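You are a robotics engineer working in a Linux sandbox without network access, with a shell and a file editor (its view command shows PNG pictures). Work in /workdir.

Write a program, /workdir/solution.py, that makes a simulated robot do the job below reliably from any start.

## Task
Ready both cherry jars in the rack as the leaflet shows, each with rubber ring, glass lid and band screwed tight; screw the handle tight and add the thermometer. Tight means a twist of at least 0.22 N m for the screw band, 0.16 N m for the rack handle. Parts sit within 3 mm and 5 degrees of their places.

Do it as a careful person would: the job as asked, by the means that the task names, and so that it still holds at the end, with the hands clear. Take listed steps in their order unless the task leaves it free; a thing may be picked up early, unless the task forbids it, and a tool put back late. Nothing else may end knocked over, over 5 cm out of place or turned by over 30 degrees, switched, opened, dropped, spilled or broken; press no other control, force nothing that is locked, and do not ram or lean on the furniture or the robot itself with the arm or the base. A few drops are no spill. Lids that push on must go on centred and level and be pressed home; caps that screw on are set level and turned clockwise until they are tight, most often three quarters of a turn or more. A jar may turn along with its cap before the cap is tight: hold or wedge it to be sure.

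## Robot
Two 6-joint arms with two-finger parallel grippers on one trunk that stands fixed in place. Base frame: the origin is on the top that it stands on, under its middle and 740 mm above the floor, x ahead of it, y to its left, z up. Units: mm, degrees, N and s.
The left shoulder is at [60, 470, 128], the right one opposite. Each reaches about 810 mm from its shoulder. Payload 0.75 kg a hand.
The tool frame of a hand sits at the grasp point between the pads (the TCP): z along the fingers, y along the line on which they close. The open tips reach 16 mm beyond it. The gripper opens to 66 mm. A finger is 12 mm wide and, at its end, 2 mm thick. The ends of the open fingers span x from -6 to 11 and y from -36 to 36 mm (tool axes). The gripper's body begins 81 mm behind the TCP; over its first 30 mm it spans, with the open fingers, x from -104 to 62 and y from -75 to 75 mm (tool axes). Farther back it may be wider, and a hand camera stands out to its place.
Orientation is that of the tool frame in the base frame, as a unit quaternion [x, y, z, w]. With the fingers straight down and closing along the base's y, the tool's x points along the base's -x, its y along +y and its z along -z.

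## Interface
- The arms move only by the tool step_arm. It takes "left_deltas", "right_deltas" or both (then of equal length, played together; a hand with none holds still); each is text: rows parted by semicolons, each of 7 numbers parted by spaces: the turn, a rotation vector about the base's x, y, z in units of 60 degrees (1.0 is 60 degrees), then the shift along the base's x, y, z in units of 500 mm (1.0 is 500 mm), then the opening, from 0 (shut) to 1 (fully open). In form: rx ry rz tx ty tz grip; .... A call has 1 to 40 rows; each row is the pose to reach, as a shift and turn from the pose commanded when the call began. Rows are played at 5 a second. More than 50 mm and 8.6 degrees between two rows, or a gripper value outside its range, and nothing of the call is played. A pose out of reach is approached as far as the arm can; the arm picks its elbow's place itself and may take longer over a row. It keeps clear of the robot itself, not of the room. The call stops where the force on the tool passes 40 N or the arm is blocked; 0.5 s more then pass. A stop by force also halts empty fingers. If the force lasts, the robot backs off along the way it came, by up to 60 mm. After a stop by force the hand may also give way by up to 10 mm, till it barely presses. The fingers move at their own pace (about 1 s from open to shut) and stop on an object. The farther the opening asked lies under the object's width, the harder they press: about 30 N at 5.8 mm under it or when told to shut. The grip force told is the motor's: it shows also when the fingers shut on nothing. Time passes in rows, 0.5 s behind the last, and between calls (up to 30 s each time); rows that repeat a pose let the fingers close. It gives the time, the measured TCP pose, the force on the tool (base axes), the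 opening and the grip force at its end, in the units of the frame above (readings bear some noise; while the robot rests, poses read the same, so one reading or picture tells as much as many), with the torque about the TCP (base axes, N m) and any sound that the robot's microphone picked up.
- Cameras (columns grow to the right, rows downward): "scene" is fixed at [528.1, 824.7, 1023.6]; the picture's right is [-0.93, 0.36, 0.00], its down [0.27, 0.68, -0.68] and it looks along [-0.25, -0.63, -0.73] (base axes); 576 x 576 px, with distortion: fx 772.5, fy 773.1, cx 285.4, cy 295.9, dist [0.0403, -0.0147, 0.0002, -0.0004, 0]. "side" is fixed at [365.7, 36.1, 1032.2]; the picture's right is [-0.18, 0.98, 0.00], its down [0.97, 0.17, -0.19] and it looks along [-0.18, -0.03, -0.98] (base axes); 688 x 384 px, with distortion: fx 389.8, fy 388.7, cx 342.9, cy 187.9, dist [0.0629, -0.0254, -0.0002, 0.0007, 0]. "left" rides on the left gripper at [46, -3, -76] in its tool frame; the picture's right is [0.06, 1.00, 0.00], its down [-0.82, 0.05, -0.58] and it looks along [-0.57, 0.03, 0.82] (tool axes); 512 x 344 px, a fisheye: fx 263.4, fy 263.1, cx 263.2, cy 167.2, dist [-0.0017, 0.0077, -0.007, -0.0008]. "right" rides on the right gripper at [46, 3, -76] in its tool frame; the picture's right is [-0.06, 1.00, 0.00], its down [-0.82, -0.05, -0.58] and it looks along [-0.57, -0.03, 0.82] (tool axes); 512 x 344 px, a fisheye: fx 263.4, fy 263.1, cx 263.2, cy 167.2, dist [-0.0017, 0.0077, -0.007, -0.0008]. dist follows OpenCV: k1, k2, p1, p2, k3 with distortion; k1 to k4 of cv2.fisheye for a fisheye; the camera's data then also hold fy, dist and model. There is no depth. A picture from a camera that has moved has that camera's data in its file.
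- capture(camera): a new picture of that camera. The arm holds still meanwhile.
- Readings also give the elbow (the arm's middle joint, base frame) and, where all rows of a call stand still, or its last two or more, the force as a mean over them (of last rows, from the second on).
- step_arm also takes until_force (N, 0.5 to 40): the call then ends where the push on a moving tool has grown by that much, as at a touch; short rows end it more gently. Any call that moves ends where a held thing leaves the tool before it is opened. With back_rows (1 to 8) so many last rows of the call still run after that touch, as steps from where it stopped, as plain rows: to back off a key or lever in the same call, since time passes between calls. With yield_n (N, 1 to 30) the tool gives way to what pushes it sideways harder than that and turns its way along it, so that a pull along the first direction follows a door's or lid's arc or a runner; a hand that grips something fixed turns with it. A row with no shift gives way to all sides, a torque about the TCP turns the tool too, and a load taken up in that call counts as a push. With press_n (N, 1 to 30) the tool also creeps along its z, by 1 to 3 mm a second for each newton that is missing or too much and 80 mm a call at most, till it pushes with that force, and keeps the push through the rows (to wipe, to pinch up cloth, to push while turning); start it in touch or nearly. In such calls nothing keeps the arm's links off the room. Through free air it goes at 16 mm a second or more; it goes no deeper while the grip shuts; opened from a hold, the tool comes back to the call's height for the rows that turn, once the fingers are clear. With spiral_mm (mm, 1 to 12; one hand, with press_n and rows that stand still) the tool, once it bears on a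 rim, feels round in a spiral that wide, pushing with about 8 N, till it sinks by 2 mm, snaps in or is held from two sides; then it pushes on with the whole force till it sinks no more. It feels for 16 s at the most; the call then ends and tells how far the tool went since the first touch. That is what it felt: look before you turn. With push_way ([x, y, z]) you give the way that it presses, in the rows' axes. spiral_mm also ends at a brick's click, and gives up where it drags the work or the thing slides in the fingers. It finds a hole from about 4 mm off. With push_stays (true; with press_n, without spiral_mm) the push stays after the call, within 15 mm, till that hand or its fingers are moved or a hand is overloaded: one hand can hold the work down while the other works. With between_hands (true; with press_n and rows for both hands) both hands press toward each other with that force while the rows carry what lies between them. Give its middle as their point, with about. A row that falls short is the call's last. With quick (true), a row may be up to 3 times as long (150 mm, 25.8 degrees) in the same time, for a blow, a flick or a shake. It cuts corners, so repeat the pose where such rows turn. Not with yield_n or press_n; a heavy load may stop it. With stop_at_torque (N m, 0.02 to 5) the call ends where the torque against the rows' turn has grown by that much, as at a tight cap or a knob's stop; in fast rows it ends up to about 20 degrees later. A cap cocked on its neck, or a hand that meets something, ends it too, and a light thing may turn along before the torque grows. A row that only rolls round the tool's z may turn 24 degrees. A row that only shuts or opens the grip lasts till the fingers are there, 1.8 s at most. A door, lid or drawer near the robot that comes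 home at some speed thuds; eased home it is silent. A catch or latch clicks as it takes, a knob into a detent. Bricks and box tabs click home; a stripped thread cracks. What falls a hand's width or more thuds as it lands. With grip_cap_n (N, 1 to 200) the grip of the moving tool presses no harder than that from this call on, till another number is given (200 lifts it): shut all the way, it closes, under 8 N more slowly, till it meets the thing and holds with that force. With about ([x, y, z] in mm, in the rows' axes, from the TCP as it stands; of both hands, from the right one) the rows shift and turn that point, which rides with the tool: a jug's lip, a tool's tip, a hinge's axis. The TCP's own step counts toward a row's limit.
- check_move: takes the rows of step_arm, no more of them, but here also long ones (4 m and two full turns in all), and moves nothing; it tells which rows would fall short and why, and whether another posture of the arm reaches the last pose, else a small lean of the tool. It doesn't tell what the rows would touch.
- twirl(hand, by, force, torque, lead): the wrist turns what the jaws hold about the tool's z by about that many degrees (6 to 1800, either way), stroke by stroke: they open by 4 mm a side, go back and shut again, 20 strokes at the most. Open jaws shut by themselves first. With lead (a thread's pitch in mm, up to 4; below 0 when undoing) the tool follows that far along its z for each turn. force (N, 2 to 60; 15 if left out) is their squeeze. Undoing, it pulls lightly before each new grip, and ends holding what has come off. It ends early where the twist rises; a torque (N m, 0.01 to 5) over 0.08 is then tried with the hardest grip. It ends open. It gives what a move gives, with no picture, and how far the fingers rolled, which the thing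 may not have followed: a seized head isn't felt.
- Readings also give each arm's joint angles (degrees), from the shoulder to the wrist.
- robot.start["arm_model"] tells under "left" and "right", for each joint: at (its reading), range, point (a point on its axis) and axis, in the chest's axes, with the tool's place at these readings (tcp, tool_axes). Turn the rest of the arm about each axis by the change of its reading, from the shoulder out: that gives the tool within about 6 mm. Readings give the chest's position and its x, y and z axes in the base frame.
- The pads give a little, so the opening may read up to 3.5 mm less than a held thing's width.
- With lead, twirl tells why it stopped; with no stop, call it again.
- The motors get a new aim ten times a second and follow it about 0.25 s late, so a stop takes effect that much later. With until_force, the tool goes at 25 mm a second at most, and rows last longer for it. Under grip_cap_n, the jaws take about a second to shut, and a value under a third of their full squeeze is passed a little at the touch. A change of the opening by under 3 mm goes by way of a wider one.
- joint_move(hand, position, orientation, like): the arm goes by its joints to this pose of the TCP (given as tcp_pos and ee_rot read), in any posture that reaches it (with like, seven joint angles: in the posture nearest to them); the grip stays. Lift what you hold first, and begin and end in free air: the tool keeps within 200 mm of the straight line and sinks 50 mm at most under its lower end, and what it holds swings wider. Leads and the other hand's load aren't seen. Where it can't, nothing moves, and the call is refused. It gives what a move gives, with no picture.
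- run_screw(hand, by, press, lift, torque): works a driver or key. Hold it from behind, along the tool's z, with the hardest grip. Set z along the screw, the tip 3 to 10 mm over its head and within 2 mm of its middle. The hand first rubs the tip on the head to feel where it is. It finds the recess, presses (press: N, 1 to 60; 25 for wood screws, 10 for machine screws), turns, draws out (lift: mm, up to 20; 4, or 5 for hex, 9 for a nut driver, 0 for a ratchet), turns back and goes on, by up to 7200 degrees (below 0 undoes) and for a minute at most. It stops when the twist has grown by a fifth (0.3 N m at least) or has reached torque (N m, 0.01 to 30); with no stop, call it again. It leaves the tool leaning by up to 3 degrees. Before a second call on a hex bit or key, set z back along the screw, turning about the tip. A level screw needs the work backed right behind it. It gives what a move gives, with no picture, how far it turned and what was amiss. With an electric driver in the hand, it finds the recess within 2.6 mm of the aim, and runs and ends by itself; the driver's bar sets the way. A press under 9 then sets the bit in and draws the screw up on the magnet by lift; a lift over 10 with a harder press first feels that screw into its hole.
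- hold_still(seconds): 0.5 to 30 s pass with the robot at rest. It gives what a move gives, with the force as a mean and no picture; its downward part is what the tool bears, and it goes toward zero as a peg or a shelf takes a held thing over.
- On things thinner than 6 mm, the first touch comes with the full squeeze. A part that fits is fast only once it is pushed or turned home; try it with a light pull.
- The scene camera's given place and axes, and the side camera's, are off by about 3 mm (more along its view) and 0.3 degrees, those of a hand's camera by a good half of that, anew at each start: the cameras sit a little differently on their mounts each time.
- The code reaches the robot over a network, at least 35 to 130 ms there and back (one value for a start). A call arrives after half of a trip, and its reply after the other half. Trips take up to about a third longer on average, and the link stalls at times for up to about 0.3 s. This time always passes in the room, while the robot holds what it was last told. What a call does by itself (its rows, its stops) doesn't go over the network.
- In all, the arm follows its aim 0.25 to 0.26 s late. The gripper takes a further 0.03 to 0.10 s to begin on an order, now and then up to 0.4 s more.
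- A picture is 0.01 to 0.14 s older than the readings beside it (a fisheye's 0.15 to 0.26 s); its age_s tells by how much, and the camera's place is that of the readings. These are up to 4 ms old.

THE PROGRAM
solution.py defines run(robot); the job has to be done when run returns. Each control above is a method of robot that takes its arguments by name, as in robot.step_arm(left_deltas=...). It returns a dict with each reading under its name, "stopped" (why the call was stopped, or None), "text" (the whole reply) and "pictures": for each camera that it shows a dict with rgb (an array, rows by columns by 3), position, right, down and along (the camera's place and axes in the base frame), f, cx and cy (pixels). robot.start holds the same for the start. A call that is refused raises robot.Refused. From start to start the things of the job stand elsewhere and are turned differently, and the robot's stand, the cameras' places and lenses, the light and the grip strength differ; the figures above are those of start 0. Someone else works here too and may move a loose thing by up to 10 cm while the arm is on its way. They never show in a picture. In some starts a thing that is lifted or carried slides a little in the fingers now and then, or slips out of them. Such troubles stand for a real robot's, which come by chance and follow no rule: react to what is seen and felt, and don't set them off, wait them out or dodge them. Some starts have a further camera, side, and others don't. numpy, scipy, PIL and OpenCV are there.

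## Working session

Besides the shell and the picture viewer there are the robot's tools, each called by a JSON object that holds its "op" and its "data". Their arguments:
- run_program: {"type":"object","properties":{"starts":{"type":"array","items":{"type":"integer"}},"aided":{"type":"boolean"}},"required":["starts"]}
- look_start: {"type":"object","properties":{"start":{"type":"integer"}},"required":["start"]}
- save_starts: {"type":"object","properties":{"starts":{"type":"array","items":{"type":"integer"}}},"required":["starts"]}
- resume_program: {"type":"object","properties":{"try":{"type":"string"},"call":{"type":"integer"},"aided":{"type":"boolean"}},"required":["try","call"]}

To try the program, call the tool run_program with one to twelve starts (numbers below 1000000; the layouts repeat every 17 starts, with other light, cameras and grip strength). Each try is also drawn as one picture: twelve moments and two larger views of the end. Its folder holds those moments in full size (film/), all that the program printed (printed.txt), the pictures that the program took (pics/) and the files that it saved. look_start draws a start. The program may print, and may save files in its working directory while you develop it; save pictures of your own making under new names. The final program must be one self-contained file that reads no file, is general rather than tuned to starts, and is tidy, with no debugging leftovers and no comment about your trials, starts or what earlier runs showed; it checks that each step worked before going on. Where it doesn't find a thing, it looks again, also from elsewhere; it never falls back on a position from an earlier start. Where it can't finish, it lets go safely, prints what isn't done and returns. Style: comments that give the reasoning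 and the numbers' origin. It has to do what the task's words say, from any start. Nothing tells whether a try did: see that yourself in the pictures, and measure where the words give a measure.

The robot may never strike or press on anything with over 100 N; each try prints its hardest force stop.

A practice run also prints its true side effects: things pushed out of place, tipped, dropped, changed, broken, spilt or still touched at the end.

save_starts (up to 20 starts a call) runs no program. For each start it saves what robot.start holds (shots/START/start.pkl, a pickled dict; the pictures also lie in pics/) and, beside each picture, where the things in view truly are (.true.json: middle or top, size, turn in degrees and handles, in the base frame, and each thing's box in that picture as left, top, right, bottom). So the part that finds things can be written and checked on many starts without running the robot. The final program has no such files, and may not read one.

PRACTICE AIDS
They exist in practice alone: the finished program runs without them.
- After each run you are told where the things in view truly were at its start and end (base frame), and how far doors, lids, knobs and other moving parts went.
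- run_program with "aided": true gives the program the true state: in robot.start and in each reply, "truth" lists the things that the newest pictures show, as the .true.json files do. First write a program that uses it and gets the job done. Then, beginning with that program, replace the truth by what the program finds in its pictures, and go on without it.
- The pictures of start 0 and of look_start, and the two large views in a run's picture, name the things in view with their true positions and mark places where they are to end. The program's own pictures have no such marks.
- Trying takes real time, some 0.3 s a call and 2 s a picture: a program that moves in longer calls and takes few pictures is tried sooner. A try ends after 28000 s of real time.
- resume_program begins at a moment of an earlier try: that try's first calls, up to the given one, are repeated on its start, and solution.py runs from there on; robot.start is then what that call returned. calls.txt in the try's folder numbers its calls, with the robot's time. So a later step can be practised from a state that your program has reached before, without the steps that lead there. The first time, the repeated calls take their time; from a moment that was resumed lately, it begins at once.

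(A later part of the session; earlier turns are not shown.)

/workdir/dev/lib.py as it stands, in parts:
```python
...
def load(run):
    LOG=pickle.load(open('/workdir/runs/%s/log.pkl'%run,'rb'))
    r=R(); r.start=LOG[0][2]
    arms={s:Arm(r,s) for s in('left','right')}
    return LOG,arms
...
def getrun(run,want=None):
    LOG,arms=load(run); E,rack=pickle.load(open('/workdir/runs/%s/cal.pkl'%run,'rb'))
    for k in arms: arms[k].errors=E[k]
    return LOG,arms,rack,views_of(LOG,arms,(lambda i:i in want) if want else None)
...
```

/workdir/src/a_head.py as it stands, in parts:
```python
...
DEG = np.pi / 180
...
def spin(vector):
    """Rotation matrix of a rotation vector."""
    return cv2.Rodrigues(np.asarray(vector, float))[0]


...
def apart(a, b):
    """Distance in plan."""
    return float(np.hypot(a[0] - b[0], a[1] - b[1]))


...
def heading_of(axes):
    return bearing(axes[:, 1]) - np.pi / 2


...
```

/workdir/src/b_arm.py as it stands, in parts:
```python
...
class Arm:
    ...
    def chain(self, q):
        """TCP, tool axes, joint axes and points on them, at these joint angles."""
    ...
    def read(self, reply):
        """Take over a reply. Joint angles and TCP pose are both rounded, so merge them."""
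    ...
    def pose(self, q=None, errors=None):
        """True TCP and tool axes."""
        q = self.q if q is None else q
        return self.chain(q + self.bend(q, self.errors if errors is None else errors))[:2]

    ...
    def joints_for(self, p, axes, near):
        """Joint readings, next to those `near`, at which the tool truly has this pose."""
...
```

```bash
cd /workdir/dev; cat > t6.py <<'E'
from lib import *
def steps(run,side,a,b):
    LOG,arms=load(run); x=arms[side]
    for i,(n,k,o) in enumerate(LOG[:b]):
        q0=x.q.copy()
        if 'left_tcp_pos' in o: x.read(o)
        if i>=a and side+'_deltas' in k:
            r=np.array(k[side+'_deltas'].split(';')[-1].split(),float); p,A=x.chain(q0)[:2]
            qc=x.joints_for(p+r[3:6]*500,spin(r[:3]*60*DEG)@A,q0)
            print(i,'asked',(qc-q0)/DEG,'got',(x.q-q0)/DEG,'dz %.1f'%(x.chain(x.q)[0][2]-p[2]),x.force)
steps(sys.argv[1],sys.argv[2],int(sys.argv[3]),int(sys.argv[4]))
E
python3 t6.py 025_start37 left 766 775; python3 t6.py 025_start38 left 812 821; python3 t6.py 025_start38 left 739 746
```

```text
766 asked [-0.    0.05  0.53  0.   -0.54  0.  ] got [ 0.01 -0.07  0.1   0.   -0.21 -0.02] dz 0.1 [  2.4 -13.5   2.7]
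767 asked [-0.    0.04  0.55  0.   -0.54  0.  ] got [-0.04 -0.25  0.47  0.1  -0.4   0.04] dz -0.2 [ 1.7 -3.8 -1. ]
768 asked [-0.    0.04  0.56  0.   -0.55  0.  ] got [-0.02 -0.24  0.43  0.05 -0.5  -0.01] dz -0.1 [  3.3 -12.8   7.4]
769 asked [-0.   -0.02 -0.35 -0.    0.34 -0.  ] got [ 0.   -0.01  0.01 -0.02 -0.    0.  ] dz 0.0 [  3.1 -12.6   4.1]
770 asked [0. 0. 0. 0. 0. 0.] got [-0.03 -0.05  0.09  0.08 -0.05 -0.01] dz 0.0 [  2.8 -10.9   3.4]
772 asked [  0.15   0.27  -0.47  -0.38   0.39 -11.88] got [ -0.01  -0.02   0.     0.01   0.31 -11.8 ] dz 0.2 [-0.9  4.4 -4.7]
773 asked [  0.2    0.45  -0.77  -0.44   0.49 -11.84] got [ -0.01   0.03  -0.92   0.11   0.55 -11.86] dz 4.5 [-2.   7.8 -4.3]
774 asked [  0.07   0.2   -0.05  -0.26   0.1  -11.96] got [  0.02   0.01  -0.43  -0.05   0.15 -12.04] dz 2.1 [ 1.4 -5.1  2.8]
812 asked [-0.    0.04  0.57  0.   -0.59  0.  ] got [-0.06 -0.11  0.2   0.11 -0.11 -0.11] dz -0.1 [  1.8 -11.1   2.2]
813 asked [-0.    0.03  0.58  0.   -0.59  0.  ] got [-0.01 -0.31  0.53  0.01 -0.6  -0.  ] dz 0.0 [  1.5 -11.    6.6]
814 asked [-0.    0.02  0.59  0.   -0.6  -0.  ] got [-0.01 -0.42  0.71 -0.01 -0.69 -0.  ] dz -0.0 [  1.7 -10.1   8.7]
815 asked [ 0.   -0.01 -0.36 -0.    0.36  0.  ] got [-0.   -0.03  0.04  0.   -0.03 -0.  ] dz 0.1 [-0.8  0.7 -1.6]
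816 asked [0. 0. 0. 0. 0. 0.] got [-0.01  0.04 -0.06 -0.01  0.02 -0.  ] dz 0.0 [-1.1  0.2 -2.3]
818 asked [ -0.06   0.29  -0.49  -0.01   0.45 -12.05] got [ -0.29  -0.03  -0.31   0.52   0.5  -11.97] dz 1.9 [-3.6  8.1 -4.1]
819 asked [ -0.07   0.58  -0.81  -0.03   0.63 -12.06] got [ -0.14   0.11  -1.02   0.05   0.88 -11.94] dz 4.4 [-3.5 10.9 -4.4]
820 asked [ -0.07   0.46  -0.49   0.06   0.42 -12.05] got [ -0.16   0.34  -0.47   0.26   0.4  -12.48] dz -0.6 [-4.7 10.1 -3.1]
739 asked [-0.17 -0.5   0.94  0.36 -0.93 -8.14] got [-0.25 -0.35  0.63  0.59 -0.62 -8.04] dz -0.0 [  2.8 -10.    0. ]
740 asked [-0.16 -0.43  0.82  0.37 -0.81 -8.14] got [-0.28 -0.51  0.96  0.6  -0.93 -8.3 ] dz -0.1 [  3.2 -14.2   4.5]
741 asked [-0.15 -0.35  0.66  0.45 -0.67 -8.15] got [-0.26 -0.57  1.06  0.62 -1.05 -8.08] dz -0.1 [  2.8 -13.7   4.7]
742 asked [-0.17 -0.28  0.52  0.56 -0.54 -8.2 ] got [-0.39 -0.1   0.2   0.9  -0.21 -8.59] dz -0.2 [  3.4 -13.    4.1]
743 asked [-0.13 -0.16  0.3   0.54 -0.31 -8.17] got [-0.38 -0.2   0.36  0.98 -0.33 -8.24] dz -0.0 [ 0.4  1.5 -0.1]
744 asked [-0.13 -0.01  0.02  0.57 -0.04 -8.17] got [-0.34 -0.17  0.3   0.93 -0.28 -8.37] dz 0.1 [ 0.1  1.4 -0.9]
745 asked [-0.12  0.13 -0.2   0.57  0.18 -8.17] got [-0.33  0.01 -0.33  0.97  0.58 -7.49] dz 1.6 [-1.9 12.  -8.1]
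```

```bash
cd /workdir; grep -h '===== rack handle' runs/02[0-5]_*/dev.txt | awk '{print $6,$8}' | sort | uniq -c; cat src/f_plan.py; cat dev/p1.py
```

```text
     40 left 0.0
      9 left 6.0
     10 right 0.0
      1 right 2.0
      1 right 4.0


# ---------------------------------------------------------------- room to move

SAFE_HEIGHT = 215.0   # an empty hand's TCP at this height clears the tallest part by 30 mm
AMPLE = 16.0          # more clearance than this is no better
# The gripper's body (tool frame; least and greatest x, y, z): the fingers' rail, and across
# it the camera and the paddle opposite. The task gives their spans.
BODY = np.array([[[-40, -75, -129], [40, 75, -81]], [[0, -25, -155], [62, 25, -70]], [[-104, -40, -135], [0, 40, -81]]])
WRIST_RADIUS = 45.0
FOREARM_RADIUS = 32.0


def shell(foot, radius, height, axis=UP):
    """Points on the wall and the top of a cylinder, as an obstacle."""
    ring = radius * ROUND[::3] @ swing(UP, axis).T
    wall = [foot + h * axis + ring for h in np.linspace(0, height, int(height / 20) + 2)[1:]]
    return np.vstack(wall + [foot + height * axis + share * ring[::2] for share in (0.2, 0.6)])


def stand(arms):
    """The robot's own stand: the leaning post in the middle, and each arm's foot and motor box."""
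    origin = np.zeros(3)
    shells = [shell(origin, 45, 55), shell(origin, 28, 95), shell(85 * UP, 20, 420, unit(np.array([-0.33, 0, 1])))]
    for arm in arms:
        foot = at_height(arm.shoulder, 0)
        shells += [shell(foot, 100, 20), shell(foot, 62, 150), shell(foot - [110, 0, 0], 55, 80)]
    return np.vstack(shells)


def leaflet(side):
    """The room to leave for the leaflet, a card 265 mm tall that leans back by 36 degrees. It
    stands beyond the parts, on the side (1: ahead, -1: behind) that the rack's tube is not on."""
    return np.array([[152 + side * (200 + 0.73 * z), y, z] for y in range(-330, 331, 30) for z in range(0, 276, 25)])


def arm_shell(arm, p, axes, opening):
    """Points on a hand and its forearm, as an obstacle to the other arm."""
    points = [shell(-130 * UP, WRIST_RADIUS, 120, -UP)]
    for low, high in BODY:
        grid = np.stack(np.meshgrid(*[np.linspace(a, b, int((b - a) / 20) + 2) for a, b in zip(low, high)]), -1).reshape(-1, 3)
        points.append(grid[((grid == low) | (grid == high)).any(1)])
    for back in np.arange(0, 100, 15):
        half = 8.5 + min(0.2 * back, 9)
        points.append([[2.5 + x, side * (opening / 2 + y), TIP - back]
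                       for x in (-half, half) for y in (0, 3 + 0.45 * back) for side in (1, -1)])
    wrist, forearm = arm.forearm(p, axes)
    return np.vstack([p + np.vstack(points) @ axes.T, shell(wrist, FOREARM_RADIUS, STRETCHED / 2, -forearm)])


def clearance(arm, poses, opening, load, cloud):
    """Least gap between the obstacle points and the forearm, hand and load, over these poses."""
    wrist, forearm = (np.array(column)[:, None] for column in zip(*(arm.forearm(*pose) for pose in poses)))
    behind = np.clip(((wrist - cloud) * forearm).sum(2, keepdims=True), 0, STRETCHED / 2)
    gap = np.linalg.norm(wrist - behind * forearm - cloud, axis=2).min() - FOREARM_RADIUS
    p, axes = (np.array(column) for column in zip(*poses))
    v = ((cloud - p[:, None]) @ axes).reshape(-1, 3)
    v = v[(np.hypot(v[:, 0], v[:, 1]) < 150) & (v[:, 2] > -290)]
    x, y, z = v.T
    back, beside = TIP - z, abs(y) - opening / 2
    # Each solid is given by its distances beyond its faces.
    solids = [(abs(x - 2.5) - 8.5 - np.minimum(0.2 * back, 9), -beside, 0.9 * (beside - 3 - 0.45 * back), -back, back - 100),
              (np.hypot(x, y) - WRIST_RADIUS, abs(z + 190) - 60)]
    solids += [np.maximum(low - v, v - high).T for low, high in BODY]
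    if load:
        along = (v - load.foot) @ load.axis
        across = np.linalg.norm(np.cross(v - load.foot, load.axis), axis=1)
        solids.append((across - load.kind.radius, -along, along - load.kind.height))
    return min(np.max(faces, axis=0).min(initial=gap) for faces in solids)


def best_stance(arm, point, way, lean, opening, cloud, headings=None, least_gap=2.0):
    """The tool axes that leave the most room for work at `point`, or None. `way(axes)` gives
    the poses that the work takes; the camera looks from the last one."""
    outward = bearing(point - arm.shoulder)
    best, best_merit = None, -np.inf
    for heading in outward + np.arange(-150, 151, 6) * DEG if headings is None else headings:
        axes = pointing(heading, lean)
        poses = way(axes)
        if all(arm.reaches(*pose) for pose in poses):
            gap = clearance(arm, poses, opening, None, cloud)
            line = np.linspace(poses[-1][0] + poses[-1][1] @ arm.mount, point, 30)[:-2]
            sight = np.linalg.norm(line[:, None] - cloud, axis=2).min()
            # Near its natural heading the arm is best calibrated and quickest.
            merit = min(gap, sight - 3, AMPLE) - 1.5 * abs(wrap(heading - outward))
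            # A line of sight through an obstacle passes within 9 mm of one of its points.
            if gap > least_gap and sight > 10 and merit > best_merit:
                best, best_merit = axes, merit
    return best


def crossing(arm, corners, axes0, axes1, height, pace):
    """Poses for each leg of a way over these corners, no lower than `height` where the arm
    gets that high. The wrist rolls evenly, and never through its stop."""
    first, last = (np.array([arm.roll_for(p, axes), lean_of(axes), np.arcsin(axes[2, 1])])
                   for p, axes in ((corners[0], axes0), (corners[-1], axes1)))
    lengths = np.array([apart(a, b) + 1e-3 for a, b in zip(corners, corners[1:])])
    marks = np.r_[0, np.cumsum(lengths)] / lengths.sum()
    legs = []
    for a, b, begin, end in zip(corners, corners[1:], marks, marks[1:]):
        turn = (end - begin) * abs(last - first).sum()
        legs.append([])
        for t in np.r_[0, eased(max(np.linalg.norm(b - a) / pace, turn / (8 * DEG)))]:
            p, share = a + t * (b - a), begin + t * (end - begin)
            roll, lean, bank = first + share * (last - first)
            axes = pointing(bearing(p - arm.shoulder) + roll, lean, bank)
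            z = max(height, np.interp(share, (0, 1), (corners[0][2], corners[-1][2])))
            legs[-1].append((at_height(p, min(z, arm.ceiling(p, axes, SPARE))), axes))
    return legs


def route(arm, p, axes, cloud, pace, least_height):
    """The shortest way to a pose that leaves ample room: up, across (round one corner if need
    be) and down. Gives the poses of the legs across."""
    here, axes0 = arm.pose()
    middle = (here + p) / 2
    detours = [[]] + [[at_height(centre + radius * way, middle[2])] for way in ROUND[::6]
                      for centre, radius in ((p, 90), (here, 90), (middle, 60), (middle, 150))]
    options = [(sum(map(apart, [here] + via, via + [p])) + 80 * len(via) + sum(max(height - end[2], 0) for end in (here, p)), via, height)
               for via in detours for height in np.arange(max(least_height, min(here[2], p[2])), 400, 20)]
    # No way can have more room than its ends have. A hand that is hemmed in may still rise.
    risen = at_height(here, np.clip(arm.ceiling(here, axes0, SPARE), here[2], here[2] + 20))
    ends = [clearance(arm, [end], arm.opening, arm.load, cloud) for end in ((risen, axes0), (p, axes))]
    enough = min(AMPLE, min(ends) - 1)
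    best, best_gap = None, min(3.0, enough - 1)
    for _, via, height in sorted(options, key=lambda option: option[0]):
        legs = crossing(arm, [here] + via + [p], axes0, axes, height, pace)
        poses = sum(legs, [])
        # The hand may start a little beyond what is planned as its reach.
        if not all(arm.reaches(*pose, SPARE) for pose in poses if apart(pose[0], here) > 25):
            continue
        plumb = [(at_height(end, z), end_axes) for end, end_axes, top in ((here, axes0, poses[0][0]), (p, axes, poses[-1][0]))
                 for z in np.arange(end[2] + 20, top[2], 30)]
        gap = clearance(arm, poses + plumb, arm.opening, arm.load, cloud)
        if gap > best_gap:
            best, best_gap = legs, gap + 1
            if gap >= enough:
                break
    if best is None:
        raise Trouble("the %s arm finds no free way" % arm.side)
    return best


def travel(arm, p, axes, cloud, least_height=0.0):
    # An open jar is carried slowly, so that the juice does not slop.
    pace = 16.0 if arm.load and arm.load.kind is JAR else 28.0
    here, axes0 = arm.pose()
    if apart(here, p) < 12 and np.linalg.norm(turn_of(axes @ axes0.T)) < 15 * DEG:
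        return arm.go(p, axes, 6.0)
    legs = route(arm, p, axes, cloud, pace, least_height)
    if legs[0][0][0][2] > here[2] + 3:
        arm.go(*legs[0][0], 0.6 * pace)
    for leg in legs:
        arm.follow(leg[1:])
    if abs(legs[-1][-1][0][2] - p[2]) > 1:
        arm.go(p, axes, 0.6 * pace)
# planner study: stance for each kind on perturbed layouts
import sys,pickle,numpy as np,time
sys.path.insert(0,'/workdir'); sys.path.insert(0,'/workdir/dev')
import solution as S
from lay import layout
S.dbg=lambda *a:None
class R: pass
def setup(n,rng,upto,amp=1):
    r=R(); r.start=pickle.load(open(f'/workdir/shots/{n}/start.pkl','rb')); T=layout(n)
    j=S.Job(r); rk=[t for t in T if t['name']=='boiler rack'][0]
    j.rack=np.array([*rk['centre'][:2],rk['yaw']*S.DEG])+amp*rng.uniform(-1,1,3)*[8,8,8*S.DEG]
    for kind in S.KINDS:
        j.loose+=[S.Part(kind,[*t['centre'][:2],kind.rest],support=2.) for t in T if t['name']==S.NAMES.get(kind.name,kind.name)]
    j.fixtures.append(S.leaflet(np.sign(-np.sin(j.rack[2]))))
    j.fixtures+=[S.shell(S.at_height(p.foot,0),42,S.BLOCK_TOP) for p in j.waiting(S.HANDLE)+j.waiting(S.THERMOMETER)]
    j.boards=[S.shell(S.at_height(p.foot,0),48,17) for p in j.waiting(S.RING)]
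    for kind in S.KINDS[:S.KINDS.index(upto)]:
        for place in (j.cups if kind.count==2 else [j.stud]): place.parts.append(kind)
    return j
if __name__=='__main__':
    kind=getattr(S,sys.argv[1]); rng=np.random.default_rng(1)
    for n in map(int,sys.argv[3:]):
        out=[]
        for k in range(int(sys.argv[2])):
            j=setup(n,rng,kind,k>0); place=j.tube if kind is S.THERMOMETER else j.stud
            try: arm,part,axes=j.choose(kind,place)
            except S.Trouble as t: out.append('NONE'); continue
            seated=j.seated(place,kind); poses=S.poses_at(arm,seated,axes); cloud=j.obstacles(place)
            sight=np.linspace(poses[-1][0]+axes@arm.mount,seated.at(kind.entry),60)[:-4]
            out.append('%s h%.0f l%.0f g%.0f s%.0f'%(arm.side[0],S.heading_of(axes)/S.DEG,S.lean_of(axes)/S.DEG,S.clearance(arm,poses,S.opening_for(kind,6),None,cloud),np.linalg.norm(sight[:,None]-cloud,axis=2).min()))
        print('L',n,' | '.join(out),flush=True)
```

```bash
cd /workdir; awk '/##### tighten second/,/##### handle onto/' runs/025_start92/dev.txt | grep -v 'TEXT\|   lower' | cut -c1-150 | tail -42; grep -h ' holds ' runs/02[345]*/dev.txt | sed 's/\[ */[/g' | awk '{printf "%s %s %s | ", $4,$5,$6}' | cut -c1-2500
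```

```text
563 ##### tighten second cup t 828.0
563 ===== hold left second cup merit 6 heading -150 lean 78 roll -69 right roll -10 lean 0 stroke 70
568 rack_in [(array([66.,  0.]), array([ 151.03, -135.84])), (array([-66.,   0.]), array([ 150.05, -133.69])), (array([  0. , -43.3]), array([197.94, 
568 RACK [154.47 -67.49] -273.61 moved [-4.61  0.75] -0.22 r rack [152, -67, 22] y84.0 t0 | e
577 holds 57.3 [-1.17 -2.41  7.71] [ 4.  -6.7  0.1]
581 locate screw band [-0.57 -2.23  0.93] 0.94 ('off', array([3.7, 0.4, 0.6]), [100.0, 130.0], 'tilt', 1)
588 gripped 52.8 [ 0.17 -0.28 -0.88] turn [-0.45  0.13 -0.31]
589   wind 46 twist 0.06 [-0.7  0.6  3.8] 52.8 [-0.23 -0.07 -0.23]
590   wind 22 twist 0.06 [-0.7  1.1  3.8] 52.8 [-0.47  0.38 -0.3 ]
591   wind 0 twist 0.08 [0.5 2.8 4.2] 52.8 [-0.24  0.74 -0.16]
595 locate screw band [ 0.02 -0.07  1.99] 0.91 ('off', array([3.8, 0.3, 0.8]), [101.0, 130.0], 'tilt', 1)
595 stroke r rack [153, -69, 22] y85.0 t0 | erries [159, -4, 61] y53.0 t0 | r ring [159, -4, 106] y166.0 t0 | ss lid [146, -136, 116] y136.0 t1 | erri
601 gripped 52.5 [-0.06 -0.15 -0.48] turn [ 0.09  0.63 -0.57]
602   wind 46 twist 0.09 [0.7 1.1 4.3] 52.5 [-0.64  0.24 -0.4 ]
603   wind 22 twist 0.07 [0.2 4.9 5.9] 52.5 [-0.33  0.81 -1.38]
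604   wind 0 twist 0.00 [0.3 4.7 6.5] 52.5 [ 0.06  1.27 -1.3 ]
608 locate screw band [0.63 0.45 2.39] 0.93 ('off', array([4.4, 0.8, 0.4]), [101.0, 130.0], 'tilt', 0)
608 stroke r rack [153, -69, 22] y85.0 t0 | erries [159, -4, 61] y53.0 t0 | r ring [159, -4, 106] y166.0 t0 | ss lid [146, -136, 117] y136.0 t0 | erri
612 gripped 52.5 [ 0.3  -0.88  0.19] turn [-0.35  0.19 -0.13]
613   wind 46 twist 0.02 [-1.1  2.2  4.3] 52.5 [ 0.04 -0.59  0.13]
614   wind 22 twist 0.03 [-1.4  1.6  4.5] 52.5 [ 0.12  0.07 -0.14]
615   wind 0 twist 0.09 [0.  3.1 5.6] 52.5 [ 0.21  0.84 -0.28]
619 locate screw band [0.71 0.15 3.44] 0.92 ('off', array([ 4.1, -0.1,  0.6]), [101.0, 130.0], 'tilt', 0)
619 stroke r rack [153, -69, 22] y85.0 t0 | erries [159, -4, 61] y53.0 t0 | r ring [159, -4, 106] y166.0 t0 | ss lid [147, -136, 118] y136.0 t0 | erri
625 gripped 52.5 [ 0.71  0.87 -0.62] turn [ 0.05  0.6  -0.3 ]
626   wind 46 twist 0.04 [0.9 3.9 5.5] 52.5 [ 0.82  0.99 -0.89]
627   wind 22 twist 0.07 [1.8 4.7 4.9] 52.5 [ 0.88  0.71 -1.15]
628   wind 0 twist 0.01 [1.9 5.6 4.8] 52.5 [ 0.89  0.61 -1.36]
632 locate screw band [0.08 0.5  3.16] 0.94 ('off', array([4.2, 0.4, 0.5]), [100.0, 129.0], 'tilt', 1)
632 stroke r rack [153, -69, 22] y85.0 t0 | erries [159, -4, 61] y53.0 t0 | r ring [159, -4, 106] y166.0 t0 | ss lid [147, -135, 118] y136.0 t1 | erri
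639 gripped 52.5 [ 0.31  0.78 -0.94] turn [ 0.05  0.41 -0.46]
640   wind 46 twist 0.06 [1.5 5.3 6.9] 52.5 [ 0.52  0.66 -0.97]
641   wind 22 twist 0.05 [1.8 5.1 6.6] 52.5 [ 0.5   0.54 -1.39]
642   wind 0 twist 0.05 [2.7 3.9 4.4] 52.5 [ 0.49  0.36 -1.48]
646 locate screw band [-0.27 -0.07  3.33] 0.93 ('off', array([ 3.9,  0.4, -0.1]), [99.0, 129.0], 'tilt', 1)
646 stroke r rack [153, -69, 22] y85.0 t0 | erries [159, -4, 61] y53.0 t0 | r ring [159, -4, 106] y166.0 t0 | ss lid [147, -135, 118] y136.0 t1 | erri
651 gripped 52.8 [ 0.1  -0.53 -1.63] turn [-0.4   0.03  0.52]
655   wind 46 twist 0.85 [0.  1.7 4.4] 52.5 [-0.56  0.54 -0.01]
657 TIGHT 0.05 0.85 4.36 r rack [153, -69, 22] y85.0 t0 | erries [159, -4, 61] y53.0 t0 | r ring [159, -4, 106] y166.0 t0 | ss lid [146, -135, 118] y1
661 ##### handle onto its stud t 979.7
[0.36 1.04 0.67] | [-0.08 -0.29 0.78] | [-1.58 -0.58 -0.76] | [0.08 0.83 0.66] | [-0.37 -1.34 0.51] | [-0.16 0.05 0.77] | [-0.74 0.27 0.16] | [-0.18 0.55 -0.18] | [-0.96 0.11 -0.67] | [-0.84 0.19 1.1 | [-1.25 0.14 1.84] | [0.96 -0.5 1. | [1.6 -2.74 2.81] | [-0.78 0.34 -1.54] | [1.03 -0.28 0.94] | [0.16 -1.26 0.92] | [0.48 -1.66 0.6 | [-0.15 2.07 -0.07] | [-0.37 1.77 3.26] | [-2.75 1.43 0.13] | [1.11 -1.26 -0.99] | [0.19 1.36 -9.19] | [0.41 2.66 1.16] | [-1.19 -0.13 1.02] | [-0.91 0.44 0.29] | [-0.11 0.49 0.02] | [-0.93 -0.39 -0.1 | [0.41 0.22 0.32] | [0.56 0.93 -0.53] | [0.34 -0.4 0.5 | [-0.34 -0.72 -0.99] | [0.5 0.92 1.76] | [-1.15 1.31 0.3 | [0.34 0.89 -0.55] | [-1.25 -0.75 -0.06] | [-1.72 1.91 1.99] | [-0.09 -0.79 2.37] | [0.78 -1.16 0.18] | [-0.76 0.46 -0.66] | [1.07 -0.71 0.1 | [-1.06 0.14 1.54] | [-0.31 0.34 0.47] | [-1.83 0.65 -2.28] | [0.53 1.19 2.78] | [-0.81 0.28 -0.26] | [-0.13 -0.22 -0.18] | [-1.17 -0.74 1.09] | [-0.05 0.41 -0.01] | [-0.31 -0.67 0.03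] | [-0.97 0.9 -0.21] | [-1.77 -0.04 0.31] | [0.62 -0.46 -1.86] | [0.03 -2.24 0.93] | [0.26 0.64 0.16] | [-0.98 -0.96 0.32] | [-0.04 -1.22 -0.05] | [0.17 0.66 1.71] | [-1.13 0.22 -0.54] | [-0.12 0.58 -1.45] | [1.83 -0. -0.77] | [-1.09 0.07 -0.82] | [0.15 -1.98 0.22] | [-0.89 0.14 0.93] | [-1.13 0.46 0.36] | [-0.69 0.28 1.12] | [-0.77 -0.18 1.18] | [0.27 1.97 0.55] | [1.57 -1.77 -1.02] | [1.61 -0.57 0.07] | [-1.17 -2.41 7.71] | [1.11 -1.38 0.03] | 
```

```bash
cd /workdir/dev; python3 - <<'E'
from lib import *
LOG,arms,rack,_=getrun('025_start92',{0})
for i,(n,k,o) in enumerate(LOG[:662]):
    if 'left_tcp_pos' in o:
        for a in arms.values(): a.read(o)
    if 568<i<580 or (i>=580 and (n=='capture' or i>649)):
        T=[(t['name'][-4:],t['centre'][2],t['tilt'],t['yaw']) for t in (o.get('truth') or []) if apart(t['centre'],(146,-135))<20]
        L,Rr=arms['left'],arms['right']
        print(i,n[:4],'L',L.pose()[0].round(1),(L.q/DEG).round(1)[:3],L.force,'| R h%.0f'%(heading_of(Rr.pose()[1])/DEG),Rr.pose()[0].round(1),Rr.torque,T if n=='capture' or i>649 else '')
E
```

```text
569 step L [ 99.5  -7.  249.4] [88.1 21.8 56.5] [-1.3  8.5 -4.7] | R h0 [ 260.6 -451.3  261. ] [-0.05 -0.06 -0.01] 
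570 step L [160.5 -77.3 169.5] [67.2 19.6 92. ] [-3.   7.2 -0.3] | R h0 [ 260.7 -451.4  261. ] [-0.04  0.    0.  ] 
571 step L [ 188.4 -111.   169.9] [59.  52.  48.8] [-6.9 12.4 -0.4] | R h0 [ 260.6 -451.3  260.8] [-0.03 -0.02 -0.01] 
572 step L [ 188.  -109.2   79.8] [58.9 59.2 52.5] [-3.6  6.2  1.9] | R h0 [ 260.7 -451.3  260.8] [-0.02  0.   -0.02] 
573 step L [ 189.4 -111.8   76. ] [58.9 60.  51.9] [-6.4 10.4  2.3] | R h0 [ 260.7 -451.3  260.8] [-0.01 -0.01 -0.04] 
574 step L [ 173.3 -119.3   71.7] [60.7 60.4 52. ] [-1.2  3.9  2.1] | R h0 [ 260.7 -451.2  260.7] [ 0.   -0.01 -0.01] 
575 step L [ 158.2 -131.4   80.4] [62.6 60.  50.9] [ 2.7 -4.  -2.7] | R h0 [ 260.7 -451.2  260.7] [-0.04 -0.07  0.01] 
576 step L [ 156.3 -131.6   81.1] [62.8 60.  50.6] [ 3.5 -6.  -0.4] | R h0 [ 260.7 -451.2  260.7] [-0.02  0.   -0.04] 
577 step L [ 156.3 -131.6   81. ] [62.8 59.9 50.7] [ 4.  -6.7  0.1] | R h0 [ 260.7 -451.2  260.7] [-0.03 -0.03  0.  ] 
578 step L [ 156.2 -131.7   81.1] [62.8 59.9 50.7] [ 3.2 -5.1 -0.7] | R h0 [ 260.7 -451.2  260.7] [-0.01 -0.04 -0.02] 
579 step L [ 156.2 -131.7   81.2] [62.9 59.8 50.8] [ 3.1 -4.7 -0.4] | R h64 [ 150.8 -132.3  156.1] [-0.08  0.04  0.02] 
581 capt L [ 156.1 -131.8   81.3] [62.9 59.8 50.8] [ 2.5 -3.7  0. ] | R h64 [ 150.7 -131.1  156.3] [ 0.15 -0.03  0.  ] [(' lid', 115.0, 1, 136.0), ('ries', 62.0, 1, 123.0), ('ring', 107.0, 1, 145.0), ('band', 115.0, 1, 80.0)]
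595 capt L [ 156.5 -132.1   83. ] [62.9 59.5 50.9] [ 0.7 -1.3  0. ] | R h65 [ 148.4 -133.9  147.1] [-0.08  0.07 -0.04] [(' lid', 116.0, 1, 136.0), ('ries', 63.0, 1, 123.0), ('ring', 108.0, 1, 145.0), ('band', 115.0, 1, 10.0)]
608 capt L [ 156.5 -131.8   83.4] [62.9 59.4 51. ] [ 0.7  0.2 -5.4] | R h64 [ 149.1 -132.4  148.5] [-0.04 -0.05 -0.02] [(' lid', 117.0, 0, 136.0), ('ries', 64.0, 0, 123.0), ('ring', 109.0, 0, 145.0), ('band', 115.0, 0, -59.0)]
619 capt L [ 157.3 -132.1   84.4] [62.8 59.3 51. ] [ 0.5  0.2 -4.8] | R h64 [ 150.4 -132.7  147.5] [ 0.14 -0.06  0.  ] [(' lid', 118.0, 0, 136.0), ('ries', 65.0, 0, 123.0), ('ring', 110.0, 0, 145.0), ('band', 115.0, 0, -129.0)]
632 capt L [ 157.1 -131.9   84.2] [62.8 59.2 51.1] [ 1.2 -2.3 -4.9] | R h65 [ 151.1 -132.3  145.9] [ 0.07 -0.04 -0.01] [(' lid', 118.0, 1, 136.0), ('ries', 64.0, 1, 123.0), ('ring', 109.0, 1, 145.0), ('band', 114.0, 1, 161.0)]
646 capt L [ 156.9 -131.6   84.7] [62.8 59.1 51.2] [ 0.3  0.5 -3.4] | R h64 [ 151.3 -132.8  144.8] [-0.05  0.06 -0.02] [(' lid', 118.0, 1, 136.0), ('ries', 65.0, 1, 123.0), ('ring', 110.0, 1, 145.0), ('band', 114.0, 1, 92.0)]
650 step L [ 157.1 -131.6   84.7] [62.8 59.1 51.2] [-0.5 -0.8 -5.6] | R h65 [ 151.2 -134.7  123.9] [-0.17 -0.15 -0.02] [(' lid', 118.0, 1, 136.0), ('ries', 65.0, 1, 123.0), ('ring', 110.0, 1, 145.0), ('band', 114.0, 1, 92.0)]
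651 step L [ 157.  -131.6   84.6] [62.8 59.1 51.2] [ 0.1 -0.7 -5.8] | R h65 [ 151.2 -134.7  123.8] [-0.22 -0.16 -0.01] [(' lid', 118.0, 1, 136.0), ('ries', 65.0, 1, 123.0), ('ring', 110.0, 1, 145.0), ('band', 114.0, 1, 92.0)]
652 step L [ 156.4 -131.2   83.7] [62.9 59.2 51.3] [ 1.3 -1.3 -7.5] | R h45 [ 150.8 -133.8  123.7] [-0.45 -0.95  0.97] [(' lid', 118.0, 0, 136.0), ('ries', 65.0, 0, 123.0), ('ring', 110.0, 0, 145.0), ('band', 114.0, 0, 75.0)]
653 step L [ 156.3 -131.3   83.6] [62.9 59.2 51.3] [ 1.6 -2.  -6.2] | R h45 [ 150.7 -133.8  123.6] [-0.43 -0.73  0.87] [(' lid', 118.0, 0, 136.0), ('ries', 64.0, 0, 123.0), ('ring', 109.0, 0, 145.0), ('band', 114.0, 0, 75.0)]
654 step L [ 156.1 -131.2   83.5] [62.9 59.2 51.3] [ 1.6 -1.6 -6.3] | R h45 [ 150.7 -133.7  123.5] [-0.42 -0.74  0.86] [(' lid', 118.0, 0, 136.0), ('ries', 64.0, 0, 123.0), ('ring', 109.0, 0, 145.0), ('band', 113.0, 0, 74.0)]
655 step L [ 156.1 -131.2   83.5] [62.9 59.2 51.3] [ 0.8 -2.8 -5.6] | R h45 [ 150.7 -133.7  123.5] [-0.35 -0.67  0.83] [(' lid', 118.0, 0, 136.0), ('ries', 64.0, 0, 123.0), ('ring', 109.0, 0, 145.0), ('band', 113.0, 0, 74.0)]
656 step L [ 156.4 -131.7   83.4] [62.9 59.2 51.3] [ 0.1 -0.8 -6.4] | R h42 [ 149.9 -133.2  123.3] [-0.13 -0.33  0.27] [(' lid', 118.0, 1, 136.0), ('ries', 64.0, 1, 123.0), ('ring', 109.0, 1, 145.0), ('band', 113.0, 1, 74.0)]
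657 step L [ 156.7 -131.5   83.6] [62.8 59.2 51.3] [-0.6  1.6 -4.6] | R h41 [ 150.9 -132.8  153.6] [ 0.21 -0.08  0.02] [(' lid', 118.0, 1, 136.0), ('ries', 64.0, 1, 123.0), ('ring', 109.0, 1, 145.0), ('band', 113.0, 1, 74.0)]
658 step L [ 156.7 -131.5   83.7] [62.8 59.2 51.3] [ 0.3  1.1 -4.4] | R h41 [ 151.1 -132.5  216. ] [ 0.15 -0.1  -0.02] [(' lid', 118.0, 1, 136.0), ('ries', 65.0, 1, 123.0), ('ring', 110.0, 1, 145.0), ('band', 114.0, 1, 74.0)]
659 step L [ 156.7 -131.5   84. ] [62.8 59.2 51.3] [-1.   2.1 -4.2] | R h-0 [ 260.  -450.   258.6] [ 0.01 -0.16  0.  ] [(' lid', 118.0, 1, 136.0), ('ries', 65.0, 1, 123.0), ('ring', 110.0, 1, 145.0), ('band', 114.0, 1, 74.0)]
660 step L [ 156.8 -131.    83.3] [62.8 59.1 51.3] [-1.2  2.  -0.2] | R h-0 [ 260.4 -450.5  258.9] [ 0.01 -0.08  0.  ] [(' lid', 114.0, 0, 136.0), ('ries', 61.0, 0, 123.0), ('ring', 106.0, 0, 145.0), ('band', 110.0, 0, 74.0)]
661 step L [ 191.9 -112.5   87.7] [58.8 59.1 51.1] [-4.2  4.7 -2.1] | R h-0 [ 260.7 -450.6  259.4] [-0.02 -0.06  0.01] [(' lid', 114.0, 0, 136.0), ('ries', 61.0, 0, 123.0), ('ring', 106.0, 0, 145.0), ('band', 110.0, 0, 74.0)]
```

```bash
cd /workdir/dev; python3 - <<'E'
from lib import *
out=[]
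for d in sorted(glob.glob('/workdir/runs/02[345]_start*')):
    run=d.split('/')[-1]; L=open(d+'/dev.txt').read().split('\n'); LOG=pickle.load(open(d+'/log.pkl','rb')); s=run[9:]+': '
    for l in L:
        if '===== hold' in l: side=l.split()[3]; merit=l.split('merit')[1].split()[0]
        if ' holds ' in l: a=int(l.split()[0]); e=float(l.split(']')[0].split()[-1])
        if ' TIGHT ' in l:
            b=int(l.split()[0])-2; z=[o[side+'_tcp_pos'][2] for n,k,o in LOG[a:b] if side+'_tcp_pos' in o]
            s+='m%s e%+.1f c%+.1f/%+.1f; '%(merit,e,min(z)-z[0],max(z)-z[0])
    print(s)
E
```

```text
18: m15 e+0.7 c-0.4/+0.4; m15 e+0.8 c+0.0/+4.9; m19 e-0.8 c+0.0/+5.2; 
22: m15 e+0.7 c+0.0/+1.7; m16 e+0.5 c-0.3/+1.7; m18 e+0.8 c-0.3/+0.2; 
23: m16 e+0.2 c+0.0/+6.9; m14 e-0.2 c+0.0/+5.0; m19 e-0.7 c+0.0/+3.2; 
25: m15 e+1.1 c+0.0/+4.6; m15 e+1.8 c+0.0/+4.5; 
29: m15 e+0.9 c-0.4/+1.8; m16 e+0.9 c+0.0/+1.7; m18 e+0.6 c-0.5/+0.2; 
30: m9 e-0.1 c-0.1/+0.1; m15 e+3.3 c+0.0/+3.4; m19 e+0.1 c-0.3/+0.0; 
41: m16 e-1.0 c+0.0/+0.1; m4 e-9.2 c-0.1/+0.1; 
45: m9 e+1.2 c-0.3/+0.0; m15 e+1.0 c+0.0/+3.9; m18 e+0.3 c+0.0/+3.8; 
35: m15 e+0.0 c-0.5/+0.0; m15 e-0.1 c+0.0/+5.1; m19 e+0.3 c+0.0/+4.9; 
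46: m15 e-0.5 c-0.1/+2.0; m16 e+0.5 c-0.4/+1.4; m18 e-1.0 c-0.1/+0.3; 
47: m9 e+1.8 c-0.6/+0.0; m15 e+0.3 c-0.1/+0.0; m19 e-0.6 c+0.0/+0.3; 
49: m16 e-0.1 c+0.0/+8.3; m9 e+2.0 c+0.0/+5.3; m19 e+2.4 c-0.1/+4.0; 
58: m16 e+0.2 c-0.2/+0.0; m3 e-0.7 c+0.0/+5.8; m19 e+0.1 c-0.2/+0.3; 
59: m15 e+1.5 c+0.0/+4.3; m15 e+0.5 c+0.0/+5.8; m19 e-2.3 c+0.0/+4.2; 
62: m9 e+2.8 c+0.0/+4.4; m15 e-0.3 c+0.0/+5.4; m19 e-0.2 c+0.0/+3.2; 
75: m16 e+1.1 c-0.1/+0.0; m3 e-0.0 c+0.0/+6.0; m19 e+0.0 c-0.1/+0.2; 
31: m15 e-0.2 c-0.3/+0.2; m15 e+0.3 c+0.0/+8.2; m19 e-1.9 c+0.0/+5.2; 
36: m16 e+0.9 c-0.3/+1.5; m15 e+0.2 c+0.0/+5.9; m19 e+0.3 c-0.3/+0.1; 
37: m16 e-0.1 c-0.3/+1.0; m10 e+1.7 c+0.0/+5.1; 
38: m16 e-0.5 c+0.0/+8.5; m12 e-1.4 c-0.1/+3.1; 
39: m15 e-0.8 c+0.0/+1.6; m16 e-0.8 c+0.0/+1.6; m18 e+0.2 c-0.4/+0.2; 
40: m15 e+0.9 c+0.0/+3.9; m14 e+0.4 c+0.0/+6.6; m19 e+1.1 c+0.0/+2.4; 
66: m16 e+1.2 c+0.0/+5.2; m9 e+0.6 c-0.1/+0.8; m19 e-1.0 c-0.1/+0.2; 
92: m16 e+0.1 c-0.2/+0.0; m6 e+7.7 c+0.0/+4.0; m19 e+0.0 c-0.2/+0.0; 
```

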